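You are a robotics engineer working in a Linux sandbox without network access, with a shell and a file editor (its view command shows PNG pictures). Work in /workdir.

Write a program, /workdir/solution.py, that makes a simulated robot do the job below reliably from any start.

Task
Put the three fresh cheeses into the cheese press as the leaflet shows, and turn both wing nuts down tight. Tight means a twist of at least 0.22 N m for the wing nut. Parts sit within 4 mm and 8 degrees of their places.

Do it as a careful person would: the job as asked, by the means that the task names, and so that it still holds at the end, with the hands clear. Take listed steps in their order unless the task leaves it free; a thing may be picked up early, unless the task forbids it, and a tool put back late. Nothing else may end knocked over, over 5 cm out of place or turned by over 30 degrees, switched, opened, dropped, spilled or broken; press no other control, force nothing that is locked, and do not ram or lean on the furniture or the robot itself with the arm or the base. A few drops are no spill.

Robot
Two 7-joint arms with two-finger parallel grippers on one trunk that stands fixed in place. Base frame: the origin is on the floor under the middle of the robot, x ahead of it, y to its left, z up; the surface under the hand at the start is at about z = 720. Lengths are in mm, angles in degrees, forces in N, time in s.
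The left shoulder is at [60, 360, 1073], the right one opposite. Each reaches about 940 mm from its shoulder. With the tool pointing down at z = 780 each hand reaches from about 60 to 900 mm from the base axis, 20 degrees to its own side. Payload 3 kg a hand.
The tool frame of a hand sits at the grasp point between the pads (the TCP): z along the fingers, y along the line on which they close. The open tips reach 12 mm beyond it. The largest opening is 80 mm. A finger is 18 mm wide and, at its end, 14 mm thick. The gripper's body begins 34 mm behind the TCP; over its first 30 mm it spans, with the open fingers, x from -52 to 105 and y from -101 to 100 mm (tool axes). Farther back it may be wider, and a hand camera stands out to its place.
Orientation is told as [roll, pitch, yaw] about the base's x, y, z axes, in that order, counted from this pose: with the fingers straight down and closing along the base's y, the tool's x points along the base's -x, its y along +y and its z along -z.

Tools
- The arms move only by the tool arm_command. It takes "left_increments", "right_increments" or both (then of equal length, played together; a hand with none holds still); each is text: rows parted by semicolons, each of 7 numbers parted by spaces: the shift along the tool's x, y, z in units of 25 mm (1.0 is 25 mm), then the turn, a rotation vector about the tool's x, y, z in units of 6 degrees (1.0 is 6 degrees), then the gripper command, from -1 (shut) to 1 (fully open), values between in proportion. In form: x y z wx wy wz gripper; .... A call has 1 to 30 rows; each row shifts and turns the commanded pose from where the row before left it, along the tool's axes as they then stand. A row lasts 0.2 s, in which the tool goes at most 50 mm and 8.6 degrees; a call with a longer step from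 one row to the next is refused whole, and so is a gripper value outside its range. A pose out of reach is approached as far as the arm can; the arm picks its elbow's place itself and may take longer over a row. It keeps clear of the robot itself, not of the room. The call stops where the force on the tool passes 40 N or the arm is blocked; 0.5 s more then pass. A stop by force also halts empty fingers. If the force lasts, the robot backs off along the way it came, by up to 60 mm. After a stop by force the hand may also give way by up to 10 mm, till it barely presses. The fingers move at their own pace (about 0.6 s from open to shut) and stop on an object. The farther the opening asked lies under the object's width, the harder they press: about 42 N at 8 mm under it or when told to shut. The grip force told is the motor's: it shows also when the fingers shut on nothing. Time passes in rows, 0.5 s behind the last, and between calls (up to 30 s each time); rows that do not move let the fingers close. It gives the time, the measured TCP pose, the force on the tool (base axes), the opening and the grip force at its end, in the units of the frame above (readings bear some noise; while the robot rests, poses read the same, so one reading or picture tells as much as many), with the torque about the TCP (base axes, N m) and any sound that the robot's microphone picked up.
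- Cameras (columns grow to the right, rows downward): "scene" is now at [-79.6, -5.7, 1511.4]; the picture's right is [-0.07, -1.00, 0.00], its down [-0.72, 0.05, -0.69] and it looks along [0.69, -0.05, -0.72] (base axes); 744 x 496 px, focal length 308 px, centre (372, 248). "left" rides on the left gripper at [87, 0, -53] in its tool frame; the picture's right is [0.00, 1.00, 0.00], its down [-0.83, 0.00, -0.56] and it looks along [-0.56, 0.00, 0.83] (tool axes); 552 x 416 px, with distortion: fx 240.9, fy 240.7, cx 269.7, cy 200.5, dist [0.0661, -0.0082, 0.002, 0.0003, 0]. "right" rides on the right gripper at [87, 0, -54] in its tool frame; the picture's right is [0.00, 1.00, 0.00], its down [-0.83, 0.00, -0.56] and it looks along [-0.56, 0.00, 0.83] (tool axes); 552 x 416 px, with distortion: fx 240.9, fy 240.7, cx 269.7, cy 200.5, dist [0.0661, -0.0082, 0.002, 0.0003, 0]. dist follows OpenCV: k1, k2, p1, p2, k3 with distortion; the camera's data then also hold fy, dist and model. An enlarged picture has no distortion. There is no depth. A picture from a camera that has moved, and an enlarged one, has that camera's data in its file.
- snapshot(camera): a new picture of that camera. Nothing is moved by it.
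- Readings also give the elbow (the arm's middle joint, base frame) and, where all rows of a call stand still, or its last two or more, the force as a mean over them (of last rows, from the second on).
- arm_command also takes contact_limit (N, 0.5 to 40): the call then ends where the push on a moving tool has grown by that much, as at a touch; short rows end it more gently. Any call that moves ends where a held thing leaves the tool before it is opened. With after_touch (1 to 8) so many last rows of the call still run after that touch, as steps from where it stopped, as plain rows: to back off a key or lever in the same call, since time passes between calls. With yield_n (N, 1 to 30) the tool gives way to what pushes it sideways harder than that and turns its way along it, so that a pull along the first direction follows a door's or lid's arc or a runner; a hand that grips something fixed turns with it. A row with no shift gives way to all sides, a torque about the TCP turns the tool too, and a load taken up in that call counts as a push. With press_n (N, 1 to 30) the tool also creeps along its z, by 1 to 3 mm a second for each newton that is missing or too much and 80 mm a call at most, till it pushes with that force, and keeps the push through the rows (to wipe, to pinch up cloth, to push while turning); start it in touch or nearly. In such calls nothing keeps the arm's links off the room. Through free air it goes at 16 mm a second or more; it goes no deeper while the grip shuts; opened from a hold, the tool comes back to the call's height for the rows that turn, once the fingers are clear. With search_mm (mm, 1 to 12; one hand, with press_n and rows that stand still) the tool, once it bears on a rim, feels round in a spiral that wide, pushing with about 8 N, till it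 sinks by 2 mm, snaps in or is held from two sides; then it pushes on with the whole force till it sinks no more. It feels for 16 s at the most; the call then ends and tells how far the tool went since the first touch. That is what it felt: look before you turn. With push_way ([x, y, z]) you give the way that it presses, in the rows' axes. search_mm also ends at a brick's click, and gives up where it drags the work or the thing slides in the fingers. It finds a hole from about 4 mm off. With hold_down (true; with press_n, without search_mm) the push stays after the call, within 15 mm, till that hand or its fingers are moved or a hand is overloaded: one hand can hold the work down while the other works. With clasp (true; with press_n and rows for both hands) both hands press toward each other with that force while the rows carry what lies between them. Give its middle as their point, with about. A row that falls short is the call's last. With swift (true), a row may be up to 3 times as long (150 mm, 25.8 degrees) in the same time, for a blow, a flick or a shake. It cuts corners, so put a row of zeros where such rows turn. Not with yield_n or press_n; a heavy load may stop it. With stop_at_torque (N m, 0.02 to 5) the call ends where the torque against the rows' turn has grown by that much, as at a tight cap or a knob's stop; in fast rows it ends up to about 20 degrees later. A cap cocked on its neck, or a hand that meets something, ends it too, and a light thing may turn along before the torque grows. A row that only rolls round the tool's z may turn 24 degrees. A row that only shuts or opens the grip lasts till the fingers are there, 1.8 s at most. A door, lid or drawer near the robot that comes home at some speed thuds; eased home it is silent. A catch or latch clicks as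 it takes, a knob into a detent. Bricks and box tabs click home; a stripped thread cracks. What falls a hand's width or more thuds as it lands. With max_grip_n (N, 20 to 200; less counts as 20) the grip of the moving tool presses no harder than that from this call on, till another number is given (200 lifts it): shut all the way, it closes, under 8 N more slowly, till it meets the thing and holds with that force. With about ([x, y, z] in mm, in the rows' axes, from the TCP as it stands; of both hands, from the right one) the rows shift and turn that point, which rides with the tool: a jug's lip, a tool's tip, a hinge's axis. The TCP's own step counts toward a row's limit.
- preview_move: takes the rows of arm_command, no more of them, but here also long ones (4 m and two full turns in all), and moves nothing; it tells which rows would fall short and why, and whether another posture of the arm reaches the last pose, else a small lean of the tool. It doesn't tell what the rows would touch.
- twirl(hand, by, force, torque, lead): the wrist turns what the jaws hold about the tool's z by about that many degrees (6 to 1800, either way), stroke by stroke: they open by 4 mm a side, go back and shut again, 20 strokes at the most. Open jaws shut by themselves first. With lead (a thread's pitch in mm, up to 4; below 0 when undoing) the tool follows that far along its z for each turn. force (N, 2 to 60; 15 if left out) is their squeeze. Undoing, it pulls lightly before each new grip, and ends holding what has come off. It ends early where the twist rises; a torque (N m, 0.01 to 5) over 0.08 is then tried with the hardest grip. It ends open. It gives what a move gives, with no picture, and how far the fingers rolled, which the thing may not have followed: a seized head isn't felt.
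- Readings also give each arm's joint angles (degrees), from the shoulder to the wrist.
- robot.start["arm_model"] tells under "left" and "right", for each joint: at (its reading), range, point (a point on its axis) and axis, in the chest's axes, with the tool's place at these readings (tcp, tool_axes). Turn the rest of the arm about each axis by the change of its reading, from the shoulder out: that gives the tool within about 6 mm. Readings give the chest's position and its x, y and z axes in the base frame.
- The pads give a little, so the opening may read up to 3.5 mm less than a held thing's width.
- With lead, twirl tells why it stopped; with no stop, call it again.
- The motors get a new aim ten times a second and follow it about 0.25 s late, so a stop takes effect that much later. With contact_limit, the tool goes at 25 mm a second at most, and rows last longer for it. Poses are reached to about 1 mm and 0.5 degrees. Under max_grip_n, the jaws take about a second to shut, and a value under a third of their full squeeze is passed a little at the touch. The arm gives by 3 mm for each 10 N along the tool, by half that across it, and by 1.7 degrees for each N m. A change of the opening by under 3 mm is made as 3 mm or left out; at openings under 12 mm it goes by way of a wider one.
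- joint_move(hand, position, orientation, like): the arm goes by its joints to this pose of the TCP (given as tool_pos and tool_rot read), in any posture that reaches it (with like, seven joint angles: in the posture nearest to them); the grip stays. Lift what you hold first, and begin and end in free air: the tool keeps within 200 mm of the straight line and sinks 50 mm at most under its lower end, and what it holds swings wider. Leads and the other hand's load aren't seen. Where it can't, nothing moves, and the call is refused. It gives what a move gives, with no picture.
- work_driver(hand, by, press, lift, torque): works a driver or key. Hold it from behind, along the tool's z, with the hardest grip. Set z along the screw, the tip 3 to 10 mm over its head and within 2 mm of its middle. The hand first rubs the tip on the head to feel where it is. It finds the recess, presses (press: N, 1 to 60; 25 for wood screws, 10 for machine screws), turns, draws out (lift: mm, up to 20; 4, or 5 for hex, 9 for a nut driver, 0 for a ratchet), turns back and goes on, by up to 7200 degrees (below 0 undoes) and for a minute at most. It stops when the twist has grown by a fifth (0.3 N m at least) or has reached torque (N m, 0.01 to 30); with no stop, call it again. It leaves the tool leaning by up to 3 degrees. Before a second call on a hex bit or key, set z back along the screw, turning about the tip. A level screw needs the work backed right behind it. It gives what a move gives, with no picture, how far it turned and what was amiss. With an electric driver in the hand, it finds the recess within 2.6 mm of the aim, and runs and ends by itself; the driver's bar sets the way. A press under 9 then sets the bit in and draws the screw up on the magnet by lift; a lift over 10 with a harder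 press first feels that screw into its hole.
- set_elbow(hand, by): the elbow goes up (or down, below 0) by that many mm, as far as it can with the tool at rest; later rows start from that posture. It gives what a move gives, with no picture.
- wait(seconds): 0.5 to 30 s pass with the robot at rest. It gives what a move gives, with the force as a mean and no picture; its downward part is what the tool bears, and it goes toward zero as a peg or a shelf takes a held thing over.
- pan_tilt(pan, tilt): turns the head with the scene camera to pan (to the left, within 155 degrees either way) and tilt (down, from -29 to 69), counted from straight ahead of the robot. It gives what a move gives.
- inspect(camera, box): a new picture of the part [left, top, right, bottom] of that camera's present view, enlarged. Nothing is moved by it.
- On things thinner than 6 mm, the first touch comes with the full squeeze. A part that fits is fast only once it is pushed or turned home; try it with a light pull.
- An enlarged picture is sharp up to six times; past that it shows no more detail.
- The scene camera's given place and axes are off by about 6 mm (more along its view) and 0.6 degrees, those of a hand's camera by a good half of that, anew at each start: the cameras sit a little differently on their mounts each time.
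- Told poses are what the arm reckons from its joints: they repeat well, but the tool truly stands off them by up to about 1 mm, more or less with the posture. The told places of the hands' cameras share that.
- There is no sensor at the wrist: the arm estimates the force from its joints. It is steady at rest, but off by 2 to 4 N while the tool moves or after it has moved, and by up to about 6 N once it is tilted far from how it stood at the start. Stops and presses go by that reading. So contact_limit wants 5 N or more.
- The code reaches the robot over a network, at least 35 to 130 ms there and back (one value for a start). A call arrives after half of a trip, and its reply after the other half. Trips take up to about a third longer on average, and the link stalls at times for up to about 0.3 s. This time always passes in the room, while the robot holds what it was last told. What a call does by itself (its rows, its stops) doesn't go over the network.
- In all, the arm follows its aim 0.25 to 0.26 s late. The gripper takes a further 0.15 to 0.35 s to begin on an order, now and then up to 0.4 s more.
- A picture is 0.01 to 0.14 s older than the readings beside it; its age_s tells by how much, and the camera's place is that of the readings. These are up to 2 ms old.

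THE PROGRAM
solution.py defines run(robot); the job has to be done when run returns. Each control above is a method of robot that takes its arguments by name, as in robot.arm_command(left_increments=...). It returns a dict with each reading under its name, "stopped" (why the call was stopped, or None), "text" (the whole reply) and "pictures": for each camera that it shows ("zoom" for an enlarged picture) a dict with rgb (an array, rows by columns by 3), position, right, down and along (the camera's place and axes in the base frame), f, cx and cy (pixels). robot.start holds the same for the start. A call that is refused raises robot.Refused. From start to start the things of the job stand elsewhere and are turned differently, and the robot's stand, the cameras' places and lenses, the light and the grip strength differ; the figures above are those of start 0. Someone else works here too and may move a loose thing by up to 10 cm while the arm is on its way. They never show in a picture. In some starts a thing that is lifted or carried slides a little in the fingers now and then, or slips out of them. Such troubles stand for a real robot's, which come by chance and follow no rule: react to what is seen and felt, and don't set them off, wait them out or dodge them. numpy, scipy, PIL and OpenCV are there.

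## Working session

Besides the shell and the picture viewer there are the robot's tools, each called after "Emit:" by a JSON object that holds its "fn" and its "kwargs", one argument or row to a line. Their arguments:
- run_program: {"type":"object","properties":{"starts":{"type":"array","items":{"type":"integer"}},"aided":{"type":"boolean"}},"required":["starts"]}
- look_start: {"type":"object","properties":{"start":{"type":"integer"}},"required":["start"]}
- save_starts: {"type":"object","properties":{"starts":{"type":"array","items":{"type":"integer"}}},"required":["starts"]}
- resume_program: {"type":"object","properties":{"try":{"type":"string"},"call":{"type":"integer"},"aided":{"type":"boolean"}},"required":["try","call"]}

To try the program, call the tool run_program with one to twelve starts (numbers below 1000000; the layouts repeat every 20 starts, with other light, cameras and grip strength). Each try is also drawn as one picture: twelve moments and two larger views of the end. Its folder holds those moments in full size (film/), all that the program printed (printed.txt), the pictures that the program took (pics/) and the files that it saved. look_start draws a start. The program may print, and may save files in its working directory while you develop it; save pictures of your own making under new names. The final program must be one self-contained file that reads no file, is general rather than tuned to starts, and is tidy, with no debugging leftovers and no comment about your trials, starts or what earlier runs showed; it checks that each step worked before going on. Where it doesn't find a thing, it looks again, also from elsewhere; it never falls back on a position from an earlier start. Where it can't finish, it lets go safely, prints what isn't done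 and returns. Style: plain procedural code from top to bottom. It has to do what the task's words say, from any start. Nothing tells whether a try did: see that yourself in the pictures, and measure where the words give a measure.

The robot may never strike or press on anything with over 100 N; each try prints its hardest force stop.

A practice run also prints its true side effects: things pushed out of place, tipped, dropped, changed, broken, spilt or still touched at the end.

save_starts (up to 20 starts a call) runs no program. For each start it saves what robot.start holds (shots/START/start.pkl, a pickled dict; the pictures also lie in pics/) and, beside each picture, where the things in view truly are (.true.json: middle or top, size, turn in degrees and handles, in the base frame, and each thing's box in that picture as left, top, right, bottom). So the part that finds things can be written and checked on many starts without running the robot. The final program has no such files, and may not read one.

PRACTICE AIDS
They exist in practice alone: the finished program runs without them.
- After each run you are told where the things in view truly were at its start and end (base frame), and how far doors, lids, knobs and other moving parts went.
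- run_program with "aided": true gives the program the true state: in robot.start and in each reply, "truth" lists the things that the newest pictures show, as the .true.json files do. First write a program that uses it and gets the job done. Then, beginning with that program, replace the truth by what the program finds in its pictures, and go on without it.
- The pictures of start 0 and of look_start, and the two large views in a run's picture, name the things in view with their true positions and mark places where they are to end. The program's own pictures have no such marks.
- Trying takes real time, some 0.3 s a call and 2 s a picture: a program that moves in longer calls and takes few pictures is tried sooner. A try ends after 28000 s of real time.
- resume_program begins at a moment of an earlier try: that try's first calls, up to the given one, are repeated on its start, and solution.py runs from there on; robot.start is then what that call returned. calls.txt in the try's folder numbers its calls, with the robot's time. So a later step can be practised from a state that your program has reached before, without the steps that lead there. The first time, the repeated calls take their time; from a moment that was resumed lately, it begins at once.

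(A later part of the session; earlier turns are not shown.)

```bash
cd /workdir; cat src/p6_handle.py
```

```text
# ---------------------------------------------------------------- choosing a grip
# A hold is the tool's pose in the frame of a part. A place is a seat on a base thing.

OPEN_BY, LET_GO_BY, STAND_OFF = 15, 10, 70
ACROSS = turn(-90 * Z) @ DOWN
HUB = turn(-22.5 * Z) @ shift(15 * Z) @ DOWN


def make_place(base, offset, entry=0.0, floor=0.0, spin_step=15):
    """Above the seat, the part first meets the base at entry, and the fingers have to stay over floor."""
    return SimpleNamespace(base=base, offset=offset, entry=entry, floor=floor, spin_step=spin_step)


def seat(place):
    return place.base.pose @ place.offset


def cheapest_first(options):
    return sorted((option for option in options if np.isfinite(option[0])), key=lambda option: option[0])


def pad_holds(drawback, frame, contacts, width, offsets):
    """Slides the pads about and keeps the holds in which they cover the points of contact."""
    found = []
    for x, z in offsets:
        hold = frame @ shift((-x, 0, -z))
        along, _, deep = apply(inv(hold), contacts).T
        margin = np.min([9 - abs(along), deep + 6, 12 - deep, (18 - abs(along) - deep) / 1.4])
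        if margin > 1:
            found.append((drawback + 3 * np.exp(-margin / 2), hold, width))
    return found


def both_ways(*angles):
    return sorted({side * angle for angle in angles for side in (1, -1)})


def nut_holds(nut):
    """Holds across the hub from its foot, across the wings' tips, on the hub's faces, and on one wing."""
    found = [(2.0, turn(tilt * Y) @ shift(4 * Z) @ DOWN, 18) for tilt in both_ways(160, 180)]
    up = nut.pose[2, :3]
    roll = np.clip(wrap(heading(up) - 90, 180), -24, 24) * (40 < lean(nut.pose) < 140)
    for skew, tilt in product({round(roll), round(roll / 2)}, both_ways(0, 20, 35, 45, 55, 67, 90, 115, 135, 160, 180)):
        corner = np.array([21, np.clip(skew / 4, -WING_HALF, WING_HALF), 0])
        frame = shift(14 * Z) @ turn(skew * Z) @ turn(tilt * X) @ ACROSS
        found += pad_holds(abs(skew) / 40, frame, [14 * Z + corner, 14 * Z - corner], 40,
                           product((0, 2.5, -2.5, 5, -5), np.arange(1, 11, 1.25)))
    for face, roll, skew in product((90, -90), both_ways(0, 10, 15, 20, 25), both_ways(0, 4, 8, 12, 16)):
        frame = shift(5.5 * Z) @ turn(roll * Z) @ turn((face + skew) * X) @ DOWN
        found += [(0.7 + abs(roll) / 25 + abs(skew) / 12, frame @ shift(-max(14.6, 13.9 + abs(roll) / 9) * Z), 11)]
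    for end, tilt in product((1, -1), (-20, 0, 20, 40, 60, 90, 120)):
        frame = shift((16 * end, 0, 16 - max(tilt, 0) / 25)) @ turn(end * tilt * Y) @ DOWN
        found += [(1.0, frame @ shift((-3 * end * (tilt > 100), 0, -8)), 2 * WING_HALF)]
    return [option for option in found if up @ option[1][:3, 2] < -0.45]


def holds(thing, final):
    """The ways to hold a part, as (drawback, hold, width): those that bring it to its seat, or all."""
    if thing.kind == "nut":
        return [(0, HUB, 17)] if final else nut_holds(thing)
    if thing.kind == "beam":
        ways = [(47, 0)] if final else product(both_ways(0, 47, 100, 120, 135), both_ways(0, 6, 12, 18))
        return [(abs(slant) / 10 + abs(y) / 120, shift((0, y, 9)) @ turn(slant * Y) @ shift(5.5 * Z) @ ACROSS,
                 32 + abs(slant) // 6) for y, slant in ways]
    width, heights = {"mould": (60, (52, 40)), "cheese": (51, (37, 27)), "follower": (24, (35, 28))}[thing.kind]
    ways = [(height, tilt, width) for height in heights for tilt in (0, 12, 25, 40, 55)]
    if not final:
        ways += [(heights[1], tilt, width) for tilt in (70, 90)]
        ways += [(15 if thing.kind == "mould" else 5, tilt, 2 * GIRTH[thing.kind]) for tilt in (115, 135, 160)]
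    return [(tilt / 80 + 0.8 * (height < heights[0]), shift(height * Z) @ turn(tip * Y) @ DOWN, width)
            for height, tilt, width in ways for tip in both_ways(tilt)]


def release_pose(place, hold, width):
    """Where the tool lets go of a part: as near to its seat as the fingers get."""
    pose = seat(place) @ hold
    lowest = apply(pose, hand_skin(round(width + LET_GO_BY))[0])[:, 2].min() - seat(place)[2, 3]
    return shift(max(0, place.floor - lowest) * Z) @ pose


def put_cost(hand, place, hold, width, ignore):
    """The cost of the pose in which a part is let go; it is higher where something blocks the camera's sight."""
    pose = release_pose(place, hold, width)
    cost = pose_cost(hand, pose, width + LET_GO_BY, ignore) + abs(wrap(lean(place.offset), 90)) / 25
    if np.isfinite(cost) and place.base.kind != "board":
        sight = apply(pose, np.linspace(0.4, 0.9, 9)[:, None] * world.mount[hand][:3, 3])
        cost += 1.5 * np.exp(-max(0, gaps_around(sight, ignore).min()) / 8)
    return cost


def ways_to_put(hand, hold, width, places, ignore=()):
    """(cost, place, hold) for each way to bring a part with this hold to one of the places."""
    spun = [(place, turn(spin * Z) @ hold) for place in places for spin in range(0, 360, place.spin_step)]
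    return cheapest_first((put_cost(hand, place, hold, width, ignore), place, hold) for place, hold in spun)


def ways_to_pick(hand, thing, hold, width):
    if thing.kind == "nut":
        spun = [hold, hold @ turn(180 * Z)]
    else:
        spun = [turn(spin * Z) @ hold for spin in range(0, 360, 180 if thing.kind == "beam" else 15)]
    return cheapest_first((pose_cost(hand, thing.pose @ hold, width + OPEN_BY, [thing]), hold) for hold in spun)


def clear_approach(hand, thing, hold, width):
    """Whether the fingers have room on their way to a part, and to close on it."""
    pose = thing.pose @ hold
    return (gaps_around(apply(pose, hand_skin(round(width))[0]), [thing]).min() > -1
            and all(np.isfinite(pose_cost(hand, pose @ shift(-back * Z), width + OPEN_BY, [thing]))
                    for back in np.linspace(15, STAND_OFF, 4)))


def choose(things, places):
    """The easiest (hand, thing, hold, width) with which one of the things gets to one of the places, or None."""
    starts, options = [], []
    for thing in things if places else ():
        for (drawback, hold, width), hand in product(holds(thing, places[0].base.kind != "board"), HANDS):
            starts += [(drawback + cost, hand, thing, spun, width)
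                       for cost, spun in ways_to_pick(hand, thing, hold, width)[:3]]
    for cost, hand, thing, hold, width in cheapest_first(starts)[:300]:
        if len(options) < 16 and clear_approach(hand, thing, hold, width):
            options = cheapest_first(options + [
                (cost + more, release_pose(place, last, width), hand, thing, hold, width)
                for more, place, last in ways_to_put(hand, hold, width, places, [thing])[:1]])
    for _, release, hand, thing, hold, width in options:
        pose = thing.pose @ hold
        park(OTHER[hand])
        if in_reach(hand, [shift(120 * Z) @ pose, pose, shift(120 * Z) @ release, release]):
            return hand, thing, hold, width
    return None


# ---------------------------------------------------------------- picking and putting

def squeeze_gently(hand, width):
    """Holds a cheese with a few newtons, so that it keeps no dent."""
    asked = width - 1.4
    for attempt in range(3):
        if attempt:
            set_jaws(hand, width + 4)
        set_jaws(hand, asked)
        squeeze = command("wait", seconds=0.8)[hand + "_finger_force"]
        if squeeze > 2.8:
            break
        asked -= (4 - squeeze) / 4.5


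def grip(hand, thing, width):
    if thing.kind == "cheese":
        squeeze_gently(hand, width)
    else:
        set_jaws(hand, 0, 35)
        command("wait", seconds=0.8)
    if abs(opening(hand) - width) > 6 or not squeezing(hand):
        set_jaws(hand, width + OPEN_BY)
        move(hand, tool(hand) @ shift(-STAND_OFF * Z), 12)
        lose(thing, f"the fingers have missed the {thing.kind}")
    grasp = inv(tool(hand)) @ thing.pose
    if abs(grasp[1, 2]) < 0.1:
        grasp = turn_about(apply(grasp, HEIGHT[thing.kind] / 2 * Z),
                           turn_between(grasp[:3, 2], unit(grasp[:3, 2] * (1, 0, 1)))) @ grasp
        grasp[1, 3] = 0
    thing.hand, thing.grasp = hand, grasp


def fit_load(hand, views):
    """Measures how the held part sits in the fingers."""
    load, frame, fits = load_of(hand), tool(hand), []
    loose = load.kind == "nut" and abs(load.grasp[1, 1]) < 0.8
    spread = (2, 1, 2, 6, 6, 6) if loose else (2, 0.3, 2, 0.5, 4, 0.5)
    for sag, swing in product((0, 5, -5, 10, 16, 22), (0, 10, -10)):
        start = shift(-sag * Z) @ frame @ turn(swing * Y) @ load.grasp
        fits.append(refine(load.kind, start, views, spread, [load], axes=frame))
        if fits[0][1] > 0.6:
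            break
    pose, score = max(fits, key=lambda fit: fit[1] - norm((fit[0] - load.pose)[:3, 3]) / 100)
    if score > 0.45:
        load.pose, load.grasp = pose, inv(frame) @ pose
    return score


def look_at_load(hand):
    load = load_of(hand)
    if load.kind == "beam":
        views = [picture_of(hand, apply(tool(hand), (x, 0, -4)), radius) for x, radius in ((80, 16), (30, 200))]
    else:
        views = [picture_of(hand, middle(load.kind, load.pose) - 10 * Z, RADIUS[load.kind] + 15)]
    return views[0], fit_load(hand, views)


def still_fits(hand, thing, hold):
    """Looks at a part from where the hand stands; returns whether the hold is still good for it."""
    expected = thing.pose @ hold
    examine(thing, [picture_of(hand, middle(thing.kind, thing.pose), RADIUS[thing.kind] + 20)])
    change = inv(expected) @ thing.pose @ hold
    return (norm(change[:3, 3]) < 10 and norm(turn_of(change)) < 8
            and np.isfinite(pose_cost(hand, thing.pose @ hold, opening(hand), [thing], -0.7)))


def pick(things, places):
    """Lifts the thing that is easiest to bring to one of the places; returns the hand, or None if none is."""
    for _ in range(4):
        choice = choose(things, places)
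        if choice is None:
            return None
        hand, thing, hold, width = choice
        set_jaws(hand, width + OPEN_BY)
        travel(hand, thing.pose @ hold @ shift(-STAND_OFF * Z))
        if still_fits(hand, thing, hold):
            move(hand, thing.pose @ hold @ shift(-26 * Z), 15)
            if still_fits(hand, thing, hold):
                break
            move(hand, tool(hand) @ shift((26 - STAND_OFF) * Z), 15)
    else:
        raise Trouble(f"the {thing.kind} is seen differently at each look")
    pose = thing.pose @ hold
    settle(hand, pose @ shift(-25 * Z))
    if move(hand, pose, 2.5, contact_limit=6):
        if norm((tool(hand) - pose)[:3, 3]) > 3.5:
            move(hand, pose @ shift(-STAND_OFF * Z), 15)
            lose(thing, f"the fingers meet something on their way to the {thing.kind}")
        move(hand, shift(0.6 * Z) @ tool(hand))
    grip(hand, thing, width)
    move(hand, shift(25 * Z) @ tool(hand), 8)
    check_load(hand)
    look_at_load(hand)
    return hand


def fit_base(base, view):
    """Corrects the place of the bed or a mould by a close picture."""
    starts = [base.pose, slide(base.kind, [base.pose], view, 8)[0][1]]
    pose, score = best(refine(base.kind, start, [view], level(2, 0.05), [base]) for start in starts)
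    if score < 0.2:
        raise Trouble(f"the {base.kind} is not where it was")
    if score > 0.6 or score > 0.45 and norm((pose - base.pose)[:3, 3]) < 2.5:
        base.pose = pose
    return score


def fit_rods(views, spread):
    """Corrects the place of the bed by close pictures of its rods; returns whether they show them well."""
    bed = the("bed")
    starts = [bed.pose] + [shift(2.5 * bearing(way)) @ bed.pose for way in range(0, 360, 60)]
    fits = [refine("rods", start, views, spread, [bed]) for start in starts]
    pose, score = fits[0] if fits[0][1] > 0.55 else best(fits)
    if score > 0.5:
        move_bed(shift((bed.pose - pose)[2, 3] * Z) @ pose)
    return score > 0.5


def line_up(hand, place, hold):
    """Holds the part just over its place; returns the pose in which to let go of it."""
    load = load_of(hand)
    spin = hold @ load.grasp

    def poses():
        held = spin @ inv(load.grasp)
        return shift((place.entry + 9) * Z) @ seat(place) @ held, release_pose(place, held, opening(hand))

    if place.base.kind == "bed" and load.kind == "beam":
        travel(hand, shift(place.base.pose[:3, :3] @ (-40, 0, -26)) @ poses()[0])
        views = [picture_of(hand, apply(place.base.pose, (0, y, ROD_TOP - 8)), 14) for y in RODS]
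        if not fit_rods(views, (2, 2, 1, 0.001, 0.001, 0.5)):
            raise Trouble("the rods are not where they were")
        move(hand, shift(28 * Z) @ tool(hand), 10)
    if place.base.kind == "bed" and load.kind == "nut":
        travel(hand, shift(14 * Z) @ poses()[0])
        if not fit_rods([picture_of(hand, apply(seat(place), place.entry * Z), 25)], level(2, 0.001)):
            raise Trouble("the rod is not where it was")
    travel(hand, poses()[0])
    for _ in range(3):
        view, score = look_at_load(hand)
        if place.base.kind == "board":
            return poses()[1]
        if score < 0.35:
            raise Trouble(f"the {load.kind} has shifted in the fingers")
        if load.kind in ("beam", "nut"):
            fit_rods([view], level(1, 0.001))
        else:
            fit_base(place.base, view)
        hover, release = poses()
        change = inv(tool(hand)) @ hover
        settle(hand, hover)
        if norm(change[:3, 3]) < 2 and norm(turn_of(change)) < 2:
            break
    return release


def let_go(hand):
    load_of(hand).hand = None
    set_jaws(hand, min(80, opening(hand) + LET_GO_BY))
    command("wait", seconds=0.5)
    move(hand, shift(60 * Z) @ tool(hand), 12)


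def way_to(hand, places):
    """The easiest (place, hold) that the arm reaches with what it holds, or None."""
    for _, place, hold in ways_to_put(hand, inv(load_of(hand).grasp), opening(hand), places)[:12]:
        hover = shift((place.entry + 9) * Z) @ seat(place) @ hold
        if in_reach(hand, route(hand, hover) + [release_pose(place, hold, opening(hand))]):
            return place, hold
    return None


def put(hand, places):
    """Lowers the held part onto the easiest of the places and lets go; returns whether it has."""
    load = load_of(hand)
    for _ in range(3):
        way = way_to(hand, places)
        if way is None:
            break
        release = line_up(hand, *way)
        hover, expected = tool(hand), release @ load.grasp
        move(hand, release, 2.5, contact_limit=7)
        check_load(hand)
        if way[0].base.kind != "board":
            look_at_load(hand)
        if way[0].base.kind == "board" or load.pose[2, 3] - expected[2, 3] < 3.5:
            let_go(hand)
            load.pose = respin(load.kind, seat(way[0]), load.pose)
            return True
        move(hand, hover, 5)
    return False


def free_spots(thing):
    """The best few free spots, in the board's frame: roomy ones that both hands reach."""
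    board, spots = the("board"), []
    rows = (-160,) if thing.kind == "beam" else (-150, -70, 0, 70) if thing.kind == "nut" else (-70, -35, 0, 35, 70)
    for x, y in product(rows, range(-380, 381, 20)):
        offset = shift((x, y, 0 if x < -140 else 12 if x < 20 and y < -130 else 10))
        pose = board.pose @ offset
        points = apply(pose, (fixed_edges("beam") if thing.kind == "beam" else ring(30, 0))[:, :3] * (1, 1, 0) + 6 * Z)
        room = gaps_around(points + 12 * Z, [thing, board])[1:].min(initial=40)
        if gaps_around(points, [thing]).min() > 3 and room > 12 and norm((pose - thing.pose)[:2, 3]) > 15:
            far = max(norm(pose[:2, 3] - SHOULDER[hand][:2]) for hand in HANDS)
            spots.append((far / 5 - min(room, 40), offset))
    return [offset for _, offset in cheapest_first(spots)[:12:4]]


def standing_places(thing):
    """Free places for a part to stand; it may be set down a little tipped, and then drops onto its foot."""
    board, spots = the("board"), free_spots(thing)
    if thing.kind == "beam":
        return [make_place(board, spot, floor=2, spin_step=180) for spot in spots]
    return [make_place(board, spot @ shift(GIRTH[thing.kind] * np.sin(np.radians(tip)) * Z) @ turn(tip * Y), floor=2 - tip / 3)
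            for spot, tip in product(spots, (0, 12, 24))]


def lying_places(thing, tips=(90, 120)):
    """Free places for a part to lie, tipped over toward the robot."""
    places, kind = [], thing.kind
    for spot, yaw, tip in product(free_spots(thing)[:2], (-120, -90, -60), tips if kind in PARTS else ()):
        tipped = turn(yaw * Z) @ turn(tip * X) @ shift(-HEIGHT[kind] / 3 * Z)
        lying = shift((-1 - apply(tipped, fixed_edges(kind)[:, :3])[:, 2].min()) * Z) @ tipped
        places.append(make_place(the("board"), spot @ lying, 0, 2 - lying[2, 3], 180 if kind == "nut" else 15))
    return places


def places_aside(thing):
    """The places to set a part down in, from the best way for it to rest to the worst."""
    yield standing_places(thing)
    yield lying_places(thing)
    yield lying_places(thing, (180,))
```

```bash
cd /workdir; cat src/p7_steps.py src/p8_nuts.py src/p9_main.py
```

```text
# ---------------------------------------------------------------- the steps of the leaflet

def beyond_reach(bed):
    """By how much the farther rod stands too far for a hand that points straight down."""
    rods = [apply(bed, y * Y) for y in RODS]
    return max(norm((rod - SHOULDER[nearer_hand(rod)])[:2]) for rod in rods) - 785


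def clear_beam_away():
    """Lays the beam in front of the board, while there is still room for the hand between it and the press."""
    beam = the("beam")
    if gap_to(the("bed"), beam.pose[:3, 3]) < 105:
        hand = pick([beam], standing_places(beam))
        if hand:
            set_aside(hand)


def draw_bed_near():
    """Slides the empty bed a little on its board, if a rod is out of reach."""
    bed = the("bed")
    if beyond_reach(bed.pose) < 3:
        return
    rim = np.vstack([outline([(48, 148, z), (-48, 148, z), (-48, -148, z), (48, -148, z)], 5) for z in (8, 20, 32)])
    options = []
    for x, y, yaw in product(range(0, -41, -5), range(-30, 31, 10), range(-10, 11, 2)):
        goal = shift((x, y, 0)) @ bed.pose @ turn(yaw * Z)
        way = norm((goal - world.bed_start)[:2, 3])
        if way < 42 and gaps_around(apply(goal, rim[:, :3]), [bed]).min() > 5:
            options.append((max(beyond_reach(goal), -10) + way / 6 + abs(yaw) / 3, goal))
    grips = cheapest_first((pose_cost(hand, bed.pose @ hold, 30), hand, hold) for hand in HANDS
                           for hold in (shift((-39.5, 0, BED_TOP + 8)) @ turn(yaw * Z) @ DOWN for yaw in (90, -90)))
    if not options or not grips:
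        raise Trouble("the bed cannot be drawn within reach")
    goal, (_, hand, hold) = cheapest_first(options)[0][1], grips[0]
    park(OTHER[hand])
    set_jaws(hand, 30)
    travel(hand, shift(30 * Z) @ bed.pose @ hold)
    fit_base(bed, picture_of(hand, apply(bed.pose, BED_TOP * Z), 70))
    move(hand, bed.pose @ hold, 4, contact_limit=8)
    set_jaws(hand, 0)
    move(hand, goal @ inv(bed.pose) @ tool(hand), 2.5)
    set_jaws(hand, 28)
    move(hand, shift(60 * Z) @ tool(hand), 12)
    bed.pose = goal
    find_bed_again()


def place_for(kind, y):
    """The seat of a part, at the recess or the rod that lies y along the bed."""
    bed = the("bed")
    if kind == "mould":
        return make_place(bed, shift((0, y, RECESS_FLOOR)), BED_TOP - RECESS_FLOOR)
    if kind == "beam":
        return make_place(bed, shift(BEAM_SEAT * Z), ROD_TOP - BEAM_SEAT, -20, 180)
    if kind == "nut":
        return make_place(bed, shift((0, y, NUT_SEAT)), ROD_TOP - NUT_SEAT)
    mould = min(things_of("mould", True), key=lambda mould: norm(mould.pose[:3, 3] - apply(bed.pose, y * Y)))
    height = SEAT[kind] - SEAT["mould"]
    return make_place(mould, shift(height * Z), HEIGHT["mould"] - height, HEIGHT["mould"] - height + 2.5)


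def set_aside(hand):
    if not any(put(hand, places) for places in places_aside(load_of(hand))):
        raise Trouble(f"the {hand} hand finds no place for what it holds")


def fetch(kind, place):
    """Lifts a loose part with a hold that brings it to its place; one that has dropped on the press comes first.

    A part that lies awkwardly is first stood on a free spot, or at least laid there, and gripped anew.
    """
    parts = [part for part in things_of(kind, False) if over_bed(part.pose[:3, 3])] or things_of(kind, False)
    plain = [part for part in parts if part.kind != "nut" and lean(part.pose) < 25]
    hand = pick(plain, [place])
    if hand:
        return hand
    part = min(parts, key=lambda part: lean(part.pose))
    for _ in range(6):
        if part.kind != "beam":
            study(part)
        hand = pick([part], [place])
        if hand:
            return hand
        hand = next(filter(None, (pick([part], places) for places in places_aside(part))), None)
        if hand is None:
            break
        set_aside(hand)
    raise Trouble(f"no {part.kind} can be brought to its place")


def on_seat(kind, pose, seated):
    x, y, z = (pose - seated)[:3, 3]
    return np.hypot(x, y) < 6 and abs(z) < 3.5 and lean(pose) < {"mould": 4, "beam": 3}.get(kind, 9)


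def sits_right(hand, part):
    """Whether the pictures show a part on its seat; if not, it is taken to be where they show it."""
    kind, seated, centre = part.kind, part.pose, middle(part.kind, part.pose)
    views = [picture_of(hand, centre, RADIUS[kind] + 20)]
    for side in (40, -40, None):
        raised = [shift(up * Z) @ seated for up in ((0,) if len(views) == 1 else range(0, 61, 6))]
        pose, score = best(refine(kind, start, views, (2, 2, 2, 4, 4, 4), [part]) for start in raised)
        if score > 0.4 and on_seat(kind, pose, seated):
            return True
        if side:
            way = Z + 0.5 * bearing(heading(SHOULDER[hand] - centre) + side)
            views.append(look(hand, centre, RADIUS[kind] + 30, 130 + RADIUS[kind], way))
    if score < 0.4:
        lose(part, f"the {kind} is not seen on its seat")
    part.pose = pose
    return False


def put_in(kind, y=0):
    """Brings a mould, a cheese, a follower or the beam to its seat, unless one has dropped into it."""
    place = place_for(kind, y)
    for part, recess in product(things_of(kind, False), RECESSES):
        part.placed |= on_seat(kind, part.pose, seat(place_for(kind, recess)))
    if any(norm((part.pose - seat(place))[:3, 3]) < 10 for part in things_of(kind, True)):
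        return
    hand = fetch(kind, place)
    part = load_of(hand)
    if not put(hand, [place]):
        raise Trouble(f"the {kind} does not go down to its seat")
    part.placed = sits_right(hand, part)
    if not part.placed:
        raise Trouble(f"the {kind} does not sit right")


# ---------------------------------------------------------------- screwing the wing nuts

PITCH, PAST_WINGS, LOOSE_HEIGHT = 1.25, 52, 1.2
TWIST = 0.5


def roll(hand, by, step=22.5, **options):
    """Turns the tool about its own axis, clockwise as seen from above; returns why it stopped early, or None."""
    count = max(1, int(np.ceil(abs(by) / step)))
    poses = [turn(by * row / count * Z) for row in range(count + 1)]
    return command("arm_command", **rows_along(hand, poses), **options)["stopped"]


def roll_left(hand, pose):
    """How far the wrist can still turn clockwise."""
    return attitude(hand, pose)[2] + WRIST_TRAVEL - 20


def wound_back(hand, pose, spin_step):
    """The pose, spun about its axis so that it leaves the wrist the most room to turn clockwise."""
    spun = [pose @ turn(spin * Z) for spin in range(0, 360, spin_step)]
    return max(spun, key=lambda pose: roll_left(hand, pose) * (roll_left(hand, pose) < 2 * WRIST_TRAVEL - 38))


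def over_seat(nut):
    return apply(inv(the("bed").pose), nut.pose[:3, 3])[2] - NUT_SEAT


def on_rod(nut, place):
    return norm((nut.pose - seat(place))[:2, 3]) < 4 and -4 < over_seat(nut) < place.entry + 1


def centre_on_rod(nut, place):
    spin = heading((inv(seat(place)) @ nut.pose)[:3, 0])
    nut.pose = seat(place) @ shift(over_seat(nut) * Z) @ turn(spin * Z)


def catch_thread(hand, place):
    """Sets the held nut on a rod and turns it until a light pull no longer lifts it; returns whether it is fast."""
    nut = load_of(hand)
    for _ in range(3):
        if not on_rod(nut, place):
            pose = wound_back(hand, seat(place) @ inv(nut.grasp), 10)
            move(hand, line_up(hand, place, inv(seat(place)) @ pose), 1.5, contact_limit=5)
        for _ in range(3):
            if over_seat(nut) > 9:
                roll(hand, 30, 6, press_n=4)
        if over_seat(nut) > 11:
            roll(hand, 0, press_n=8, search_mm=3)
        if over_seat(nut) < 11:
            roll(hand, roll_left(hand, tool(hand)), 15, press_n=4, stop_at_torque=TWIST)
        check_load(hand)
        if move(hand, shift(18 * Z) @ tool(hand), 1, contact_limit=6) and over_seat(nut) < 11:
            return True
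    return False


def take_hub(hand, nut):
    """Opens past the wings, winds the wrist back and grips the nut's hub, with the fingers just behind its wings."""
    pose = wound_back(hand, nut.pose @ HUB, 180)
    if opening(hand) < PAST_WINGS - 3:
        set_jaws(hand, PAST_WINGS)
    back = roll_left(hand, tool(hand)) - roll_left(hand, pose)
    if abs(back) > 8:
        roll(hand, back)
    move(hand, pose, 5, contact_limit=10)
    set_jaws(hand, 0, 35)
    if not squeezing(hand) or opening(hand) > 24:
        leave_nut(hand)
        raise Trouble("the fingers have missed the nut's hub")


def leave_nut(hand):
    set_jaws(hand, PAST_WINGS)
    move(hand, shift(50 * Z) @ tool(hand), 12)


def stroke(hand, nut, most, step, **options):
    """Grips a nut anew and turns it on; returns how far the hand went, and whether the twist stopped it."""
    take_hub(hand, nut)
    before = tool(hand)
    stopped = roll(hand, min(most, roll_left(hand, before)), step, stop_at_torque=TWIST, **options)
    turned = roll_left(hand, before) - roll_left(hand, tool(hand))
    followed = max(0, turned - 12) if stopped else turned
    nut.pose = nut.pose @ shift(-PITCH * followed / 360 * Z) @ turn(-followed * Z)
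    return turned, bool(stopped)


def run_down(hand, nut):
    """Spins a nut down to just over the beam."""
    while over_seat(nut) > LOOSE_HEIGHT:
        if stroke(hand, nut, 180, 22.5, press_n=3)[1]:
            break


def see_on_rod(hand, nut):
    """Brings the open hand over a nut on its rod, and measures how high the nut stands and how it is turned."""
    park(OTHER[hand])
    set_jaws(hand, PAST_WINGS)
    travel(hand, shift(40 * Z) @ wound_back(hand, nut.pose @ HUB, 180))
    view = picture_of(hand, middle("nut", nut.pose), 42)
    poses = [nut.pose @ turn(spin * Z) for spin in range(-90, 90, 10)]
    pose, score = best_fit("nut", poses, [view], 12, (2, 2, 1.5, 0.1, 0.1, 5), [nut])
    if score < 0.45:
        raise Trouble("the nut is not seen on its rod")
    nut.pose = pose
    return score


def start_nut(y):
    """Brings a nut onto a rod, unless one has dropped onto it, and spins it down."""
    place = place_for("nut", y)
    if any(on_rod(nut, place) for nut in things_of("nut", True)):
        return
    nut = next((nut for nut in things_of("nut", False) if on_rod(nut, place) and lean(nut.pose) < 20), None)
    if nut:
        hand = nearer_hand(nut.pose[:3, 3])
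        centre_on_rod(nut, place)
        see_on_rod(hand, nut)
        take_hub(hand, nut)
        nut.hand, nut.grasp = hand, inv(tool(hand)) @ nut.pose
    else:
        hand = fetch("nut", place)
        nut = load_of(hand)
    if not catch_thread(hand, place):
        raise Trouble("the nut does not take the thread")
    look_at_load(hand)
    move_bed(shift((nut.pose - seat(place))[:3, 3] * (1, 1, 0)) @ the("bed").pose)
    centre_on_rod(nut, place)
    nut.hand, nut.placed = None, True
    run_down(hand, nut)
    leave_nut(hand)


def tighten():
    """Turns the nuts down by turns, until neither gives way to the twist any more."""
    firm = 0
    for nut in sorted(things_of("nut"), key=lambda nut: nut.pose[1, 3]) * 10:
        hand = nearer_hand(nut.pose[:3, 3])
        see_on_rod(hand, nut)
        if over_seat(nut) > LOOSE_HEIGHT + 1:
            run_down(hand, nut)
        turned, stopped = stroke(hand, nut, 120, 4)
        firm = firm + 1 if stopped and turned < 24 and over_seat(nut) < 3 else 0
        if not stopped:
            stroke(hand, nut, 120, 4)
        leave_nut(hand)
        if firm == 2:
            return
    raise Trouble("the nuts do not come tight")


# ---------------------------------------------------------------- the job

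def get_ready():
    for hand in HANDS:
        park(hand)
    for hand in HANDS:
        calibrate(hand)
    find_press()
    world.bed_start = the("bed").pose


def find_parts():
    survey()
    if missing():
        raise Trouble(f"a {missing()[0]} is not in sight")


def recover(setbacks):
    """Empties the hands and looks for whatever has gone astray; after several setbacks, also for the press."""
    for hand in HANDS:
        if load_of(hand):
            check_load(hand)
            set_aside(hand)
    for hand in HANDS:
        park(hand)
        set_jaws(hand, 80)
    if things_of("leaflet"):
        if setbacks % 3 == 0:
            find_bed_again()
        if not things_of("beam"):
            find_beam(world.lost_at)
        for kind in missing():
            find_again(kind, world.lost_at)
        if missing():
            raise Trouble(f"a {missing()[0]} is not in sight")


def withdraw(hand):
    """Sets down what the hand still holds, and takes the hand clear of the press."""
    try:
        if load_of(hand):
            move(hand, shift((world.table + 10 - tool(hand)[2, 3]) * Z) @ tool(hand), 5, contact_limit=6)
            let_go(hand)
        park(hand)
    except Trouble as trouble:
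        print(trouble)


def run(robot):
    begin(robot)
    steps = [("find the press", get_ready), ("find the parts", find_parts),
             ("clear the beam away", clear_beam_away), ("draw the bed near", draw_bed_near)]
    steps += [(f"put the {where} {kind} in", partial(put_in, kind, y)) for kind in ("mould", "cheese", "follower")
              for where, y in (("right", RECESSES[0]), ("left", RECESSES[2]), ("middle", RECESSES[1]))]
    steps += [("put the beam on", partial(put_in, "beam"))]
    steps += [(f"start the {where} nut", partial(start_nut, y)) for where, y in zip(("right", "left"), RODS)]
    steps += [("tighten the nuts", tighten)]
    setbacks = 0
    while steps and setbacks < 10:
        try:
            if setbacks:
                recover(setbacks)
            steps[0][1]()
            steps, setbacks = steps[1:], 0
        except Trouble as trouble:
            print(f"{steps[0][0]}: {trouble}")
            setbacks += 1
    for hand in HANDS:
        withdraw(hand)
    print("Not done: " + ", ".join(name for name, _ in steps) if steps else "The press is filled and both nuts are tight.")
```

```bash
cd /workdir; cat dev/ed.py dev/lib.py; echo ------; cat dev/u7.py; echo ------; cat dev/u19.py; echo ------; cat dev/u20.py; echo -----; cat dev/u21.py; echo -----; cat dev/u23.py
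```

```text
def sub(f,a,b):
    s=open('/workdir/src/'+f).read(); assert s.count(a)==1,(f,a,s.count(a)); open('/workdir/src/'+f,'w').write(s.replace(a,b))
def cut(f,a,z,b):
    "replace from a up to (not including) z"
    s=open('/workdir/src/'+f).read(); assert s.count(a)==1,(f,a,s.count(a)); i=s.index(a); j=s.index(z,i+len(a)) if z else len(s); open('/workdir/src/'+f,'w').write(s[:i]+b+s[j:])
import glob,pickle,sys
for _f in sorted(glob.glob('/workdir/src/p[0-9]*.py')): exec(compile(open(_f).read(),_f,'exec'))
np.set_printoptions(precision=2,suppress=True,linewidth=200)
world.things=[]; world.table=720.; world.middle=shift((770,0,720))
def rundir(r):
    return sorted(glob.glob(f'/workdir/runs/{r}*'))[0]
def load(r): return pickle.load(open(rundir(r)+'/log.pkl','rb'))
def rgb(p): return cv2.imdecode(p['png'],1)
def toview(p):
    v=make_view(dict(p,rgb=rgb(p)),p['pose']); v.hands=p['hands']; return v
def gain(im): return np.clip(im*(240/np.percentile(im,99.5)),0,255).astype(np.uint8)
def draw(im,v,kind,pose,col=(255,0,255),ignore=()):
    e=facing_edges(kind,pose,v)
    for q in project(v,apply(pose,e[:,:3])):
        if np.abs(q).max()<2000: cv2.circle(im,tuple(int(z) for z in np.round(q*16)),18,col,-1,cv2.LINE_AA,4)
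def mont(ims,cols,out='/workdir/a.png',size=(400,300),labels=None):
    o=[cv2.resize(im,size,interpolation=cv2.INTER_AREA) for im in ims]
    for im,l in zip(o,labels or []): cv2.putText(im,str(l),(4,16),0,.5,(255,255,0),1,cv2.LINE_AA)
    while len(o)%cols: o.append(np.zeros_like(o[0]))
    cv2.imwrite(out,np.vstack([np.hstack(o[i:i+cols]) for i in range(0,len(o),cols)])[:,:,::-1])
def fmt(T): return '%s ax %s yaw %.1f' % (T[:3, 3].round(1), T[:3, 2].round(3), heading(T[:3, 0]))
def state(r,tag):
    d=pickle.load(open(rundir(r)+'/'+tag+'.pkl','rb')); vars(world).update(d)
def fake(L,i):
    "readings as at picture i"
    r={'t':L[i]['t']}
    for h,(fr,w) in zip(HANDS,L[i]['hands']):
        T=inv(fr); r[h+'_tool_pos']=T[:3,3]; r[h+'_tool_rot']=Rotation.from_matrix((T@DOWN)[:3,:3]).as_euler('xyz',degrees=True); r[h+'_gripper_width']=w
    world.reading=r
def att(h,p):
    s,y,r=attitude(h,p); return 'sw %.0f,%.0f roll %.0f'%(s[0],s[1],r)
def first(r,pre):
    fs=sorted(glob.glob(rundir(r)+'/'+pre+'*.pkl'),key=lambda f:int(f[:-4].split('_')[-1])); return fs
def lstate(r,pre,i=0):
    f=first(r,pre)[i]; d=pickle.load(open(f,'rb')); vars(world).update(d)
def offline():
    global in_reach,park
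    in_reach=lambda h,g:True
    park=lambda h:None
world.mount={h:shift((87,0,-53)) for h in HANDS}
------
exec(open('/workdir/dev/lib.py').read())
from multiprocessing import Pool
import time
offline()
F=pickle.load(open('fixed.pkl','rb')); C=pickle.load(open('cands.pkl','rb'))
def flat(p,z): return shift((*p[:2,3],z))@turn(heading(p[:3,0])*Z)
def setup(r):
    world.things=[make_thing(k,flat(p,z)) for k,p,z in zip(('bed','beam','board','leaflet'),F[r],(730,742,720,720))]
    world.middle=the('board').pose; bed=the('bed').pose
    the('beam').pose=bed@shift(112*Z); the('beam').placed=True
    for k in SEAT:
        for y in RECESSES:
            t=make_thing(k,bed@shift((0,y,SEAT[k]))); t.placed=True; world.things.append(t)
    world.things+=[make_thing(c['kind'],c['q']) for c in C if c['r']==r and c['k']<PARTS[c['kind']] and c['kind']=='nut']
def rest(nut):
    pts=fixed_edges('nut')[:,:3]
    for i in range(3): nut.pose=shift(-gaps_around(apply(nut.pose,pts),things_of('nut')).min()*Z)@nut.pose
def desc(c):
    if not c: return '-'
    h,t,hold,w=c; p=t.pose@hold
    g=gaps_around(apply(p,hand_skin(round(w+OPEN_BY))[0]),[t]).min()
    own=gap_to(t,apply(p,hand_skin(round(w+OPEN_BY))[0])).min()
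    return '%s w%.0f sw%2.0f g%.1f o%.1f'%(h[0],w,180-lean(p),g,own)
def plan(nut):
    o=''; place=place_for('nut',-128); t0=time.process_time()
    for i in range(5):
        c=choose([nut],[place])
        if c: return o+' FINAL %s %.0fs'%(desc(c),time.process_time()-t0)
        c=next(filter(None,(choose([nut],pl) for pl in places_aside(nut))),None)
        if not c: return o+' STUCK %.0fs'%(time.process_time()-t0)
        w=next(filter(None,(ways_to_put(c[0],c[2],c[3],pl,[nut]) for pl in places_aside(nut))))[0]
        tip=lean(w[1].offset); o+=' | %s >%.0f'%(desc(c),tip)
        s=seat(w[1]); spin=heading((inv(s)@release_pose(w[1],w[2],c[3])@inv(c[2]))[:3,0])
        nut.pose=(s if tip>45 else flat(s,s[2,3]))@turn(spin*Z); rest(nut)
    return o+' LOOP'
def job(r):
    setup(r); out=[]
    board=the('board')
    for nut in things_of('nut'):
        rest(nut); up=nut.pose[2,:3]
        o='%s b%s tilt %3.0f roll %3.0f yawz %4.0f'%(r[-3:],apply(inv(board.pose),middle('nut',nut.pose)).round(),lean(nut.pose),wrap(heading(up)-90,180),heading(nut.pose[:3,2]))
        out.append(o+plan(nut)); 
        world.things=[t for t in world.things if t is not nut]
    return '\n'.join(out)
if __name__=='__main__':
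    with Pool(2) as p:
        for o in p.imap(job,list(F)): print(o,flush=True)
------
exec(open('/workdir/dev/lib.py').read())
offline()
L=load('043*start60'); state('043*start60','parts')
import collections
for i in (31,37,43,49):
    world.things=[make_thing(k,p) for k,p,_,_ in L[i+1]['things']]
    nut=min(things_of('nut'),key=lambda n:norm(n.pose[:2,3]-(560,0)))
    print(i,fmt(nut.pose),'table',world.table,'roll',wrap(heading(nut.pose[2,:3])-90,180))
    pts=apply(nut.pose,fixed_edges('nut')[:,:3]); print('  lowest',pts[:,2].min())
    best_={}
    for d,hold,w in nut_holds(nut):
        if w!=40: continue
        p=nut.pose@hold
        g=apply(p,hand_skin(55)[0])[:,2].min()-world.table
        key=(round(180-lean(hold)),round(np.degrees(np.arcsin(abs(p[2,1])))))
        if g>best_.get(key,(-99,))[0]: best_[key]=(round(g,1),round(d,2),round(180-lean(p)))
    print('  ',best_)
------
exec(open('/workdir/dev/u7.py').read().split("def job")[0])
def job(r):
    rng=np.random.default_rng(hash(r)%1000+int(sys.argv[1])); out=[]
    for k in range(6):
        setup(r); board=the('board'); nuts=things_of('nut'); nut=nuts[k%2]
        for _ in range(50):
            c=middle('nut',nut.pose)+rng.uniform(50,100)*bearing(rng.uniform(0,360))
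            p=shift((*c[:2],740))@turn(rng.uniform(0,360)*Z)@turn(90*X)@turn(rng.choice([-18.5,18.5])*Z)@shift(-11*Z)
            p=shift(-drop_to_rest('nut',p)*Z)@p
            pts=apply(p,fixed_edges('nut')[:,:3])
            b=apply(inv(board.pose),pts)
            inside=(abs(b[:,0])<112)&(abs(b[:,1])<425)
            if inside.all()==inside.any() and gaps_around(pts,[nut,board])[1:].min(initial=9)>2: break
        nut.pose=p
        c=next(filter(None,(choose([nut],pl) for pl in places_aside(nut))),None)
        out.append('%s b%s at %s yawz %4.0f %s'%(r[-3:],apply(inv(board.pose),middle('nut',nut.pose)).round(),middle('nut',p).round(),heading(nut.pose[:3,2]),desc(c) if c else 'STUCK'))
    return '\n'.join(out)
if __name__=='__main__':
    with Pool(2) as p:
        for o in p.imap(job,list(F)): print(o,flush=True)
-----
exec(open('/workdir/dev/lib.py').read())
offline()
L=load('044*start72'); lstate('044*start72','put_in_beam',1); fake(L,len(L)-1)
beam=the('beam'); print(fmt(beam.pose)); print(apply(inv(the('board').pose),apply(beam.pose,[(0,0,0),(16,148,0),(16,-148,0),(-16,148,0),(-16,-148,0)])))
for dr,hold,w in holds(beam,False):
    for sp in (hold,turn(180*Z)@hold):
        p=beam.pose@sp
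        f,b=(apply(p,s) for s in hand_skin(round(w+OPEN_BY)))
        fg,bg=gaps_around(f,[beam]).min(),gaps_around(b).min()
        if fg>-3 and sp is hold: print(w,hold[:3,3].round(),att('right',p),'f %.1f b %.1f'%(fg,bg),pose_cost('right',p,w+OPEN_BY,[beam]))
-----
exec(open('/workdir/dev/lib.py').read())
from multiprocessing import Pool
import time,os
def job(d):
    try:
        L=pickle.load(open(d+'/log.pkl','rb'))
        if L[8]['camera']!='scene' or L[13]['camera']!='scene': return d+' skip'
        T={t['name']:t for p in L[:14] for t in (p['truth'] or [])}
        tb=[t for n,t in T.items() if 'bed' in n][0]; tm=[t for n,t in T.items() if 'beam' in n][0]
    except Exception as e: return d+' none'
    views=[toview(p) for p in L[9:13]]
    th={k:p for k,p,_,_ in L[13]['things']}
    world.things=[]
    def err(p,t): return '%s %.1f'%((p[:2,3]-t['centre'][:2]).round(1),wrap(heading(p[:3,0])-t.get('yaw',t.get('turn',0))-90,180))
    t0=time.process_time()
    b0,s0=refine('bed',th['bed'],views,level(4,2))
    fits=[refine('bed',th['bed']@shift((x,y,0)),views,level(4,2)) for x,y in product((-5,0,5),repeat=2)]
    b1,s1=best(fits); n=sum(norm((f[0]-b1)[:2,3])<1 for f in fits)
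    world.things=[make_thing('bed',b1)]
    m0,q0=refine('beam',th['beam'],views[::2],level(4,2))
    m1,q1=best(refine('beam',th['beam']@shift(y*Y),views[::2],level(4,2)) for y in range(-12,13,4))
    return '%s bed %.2f %s -> %.2f %s n%d | beam %.2f %s -> %.2f %s %.1fs'%(d[-11:],s0,err(th['bed'],tb),s1,err(b1,tb),n,q0,err(th['beam'],tm),q1,err(m1,tm),time.process_time()-t0)
if __name__=='__main__':
    with Pool(2) as p:
        for o in p.imap(job,sorted(glob.glob('/workdir/runs/039*')+glob.glob('/workdir/runs/04[34]*'))): print(o,flush=True)
```

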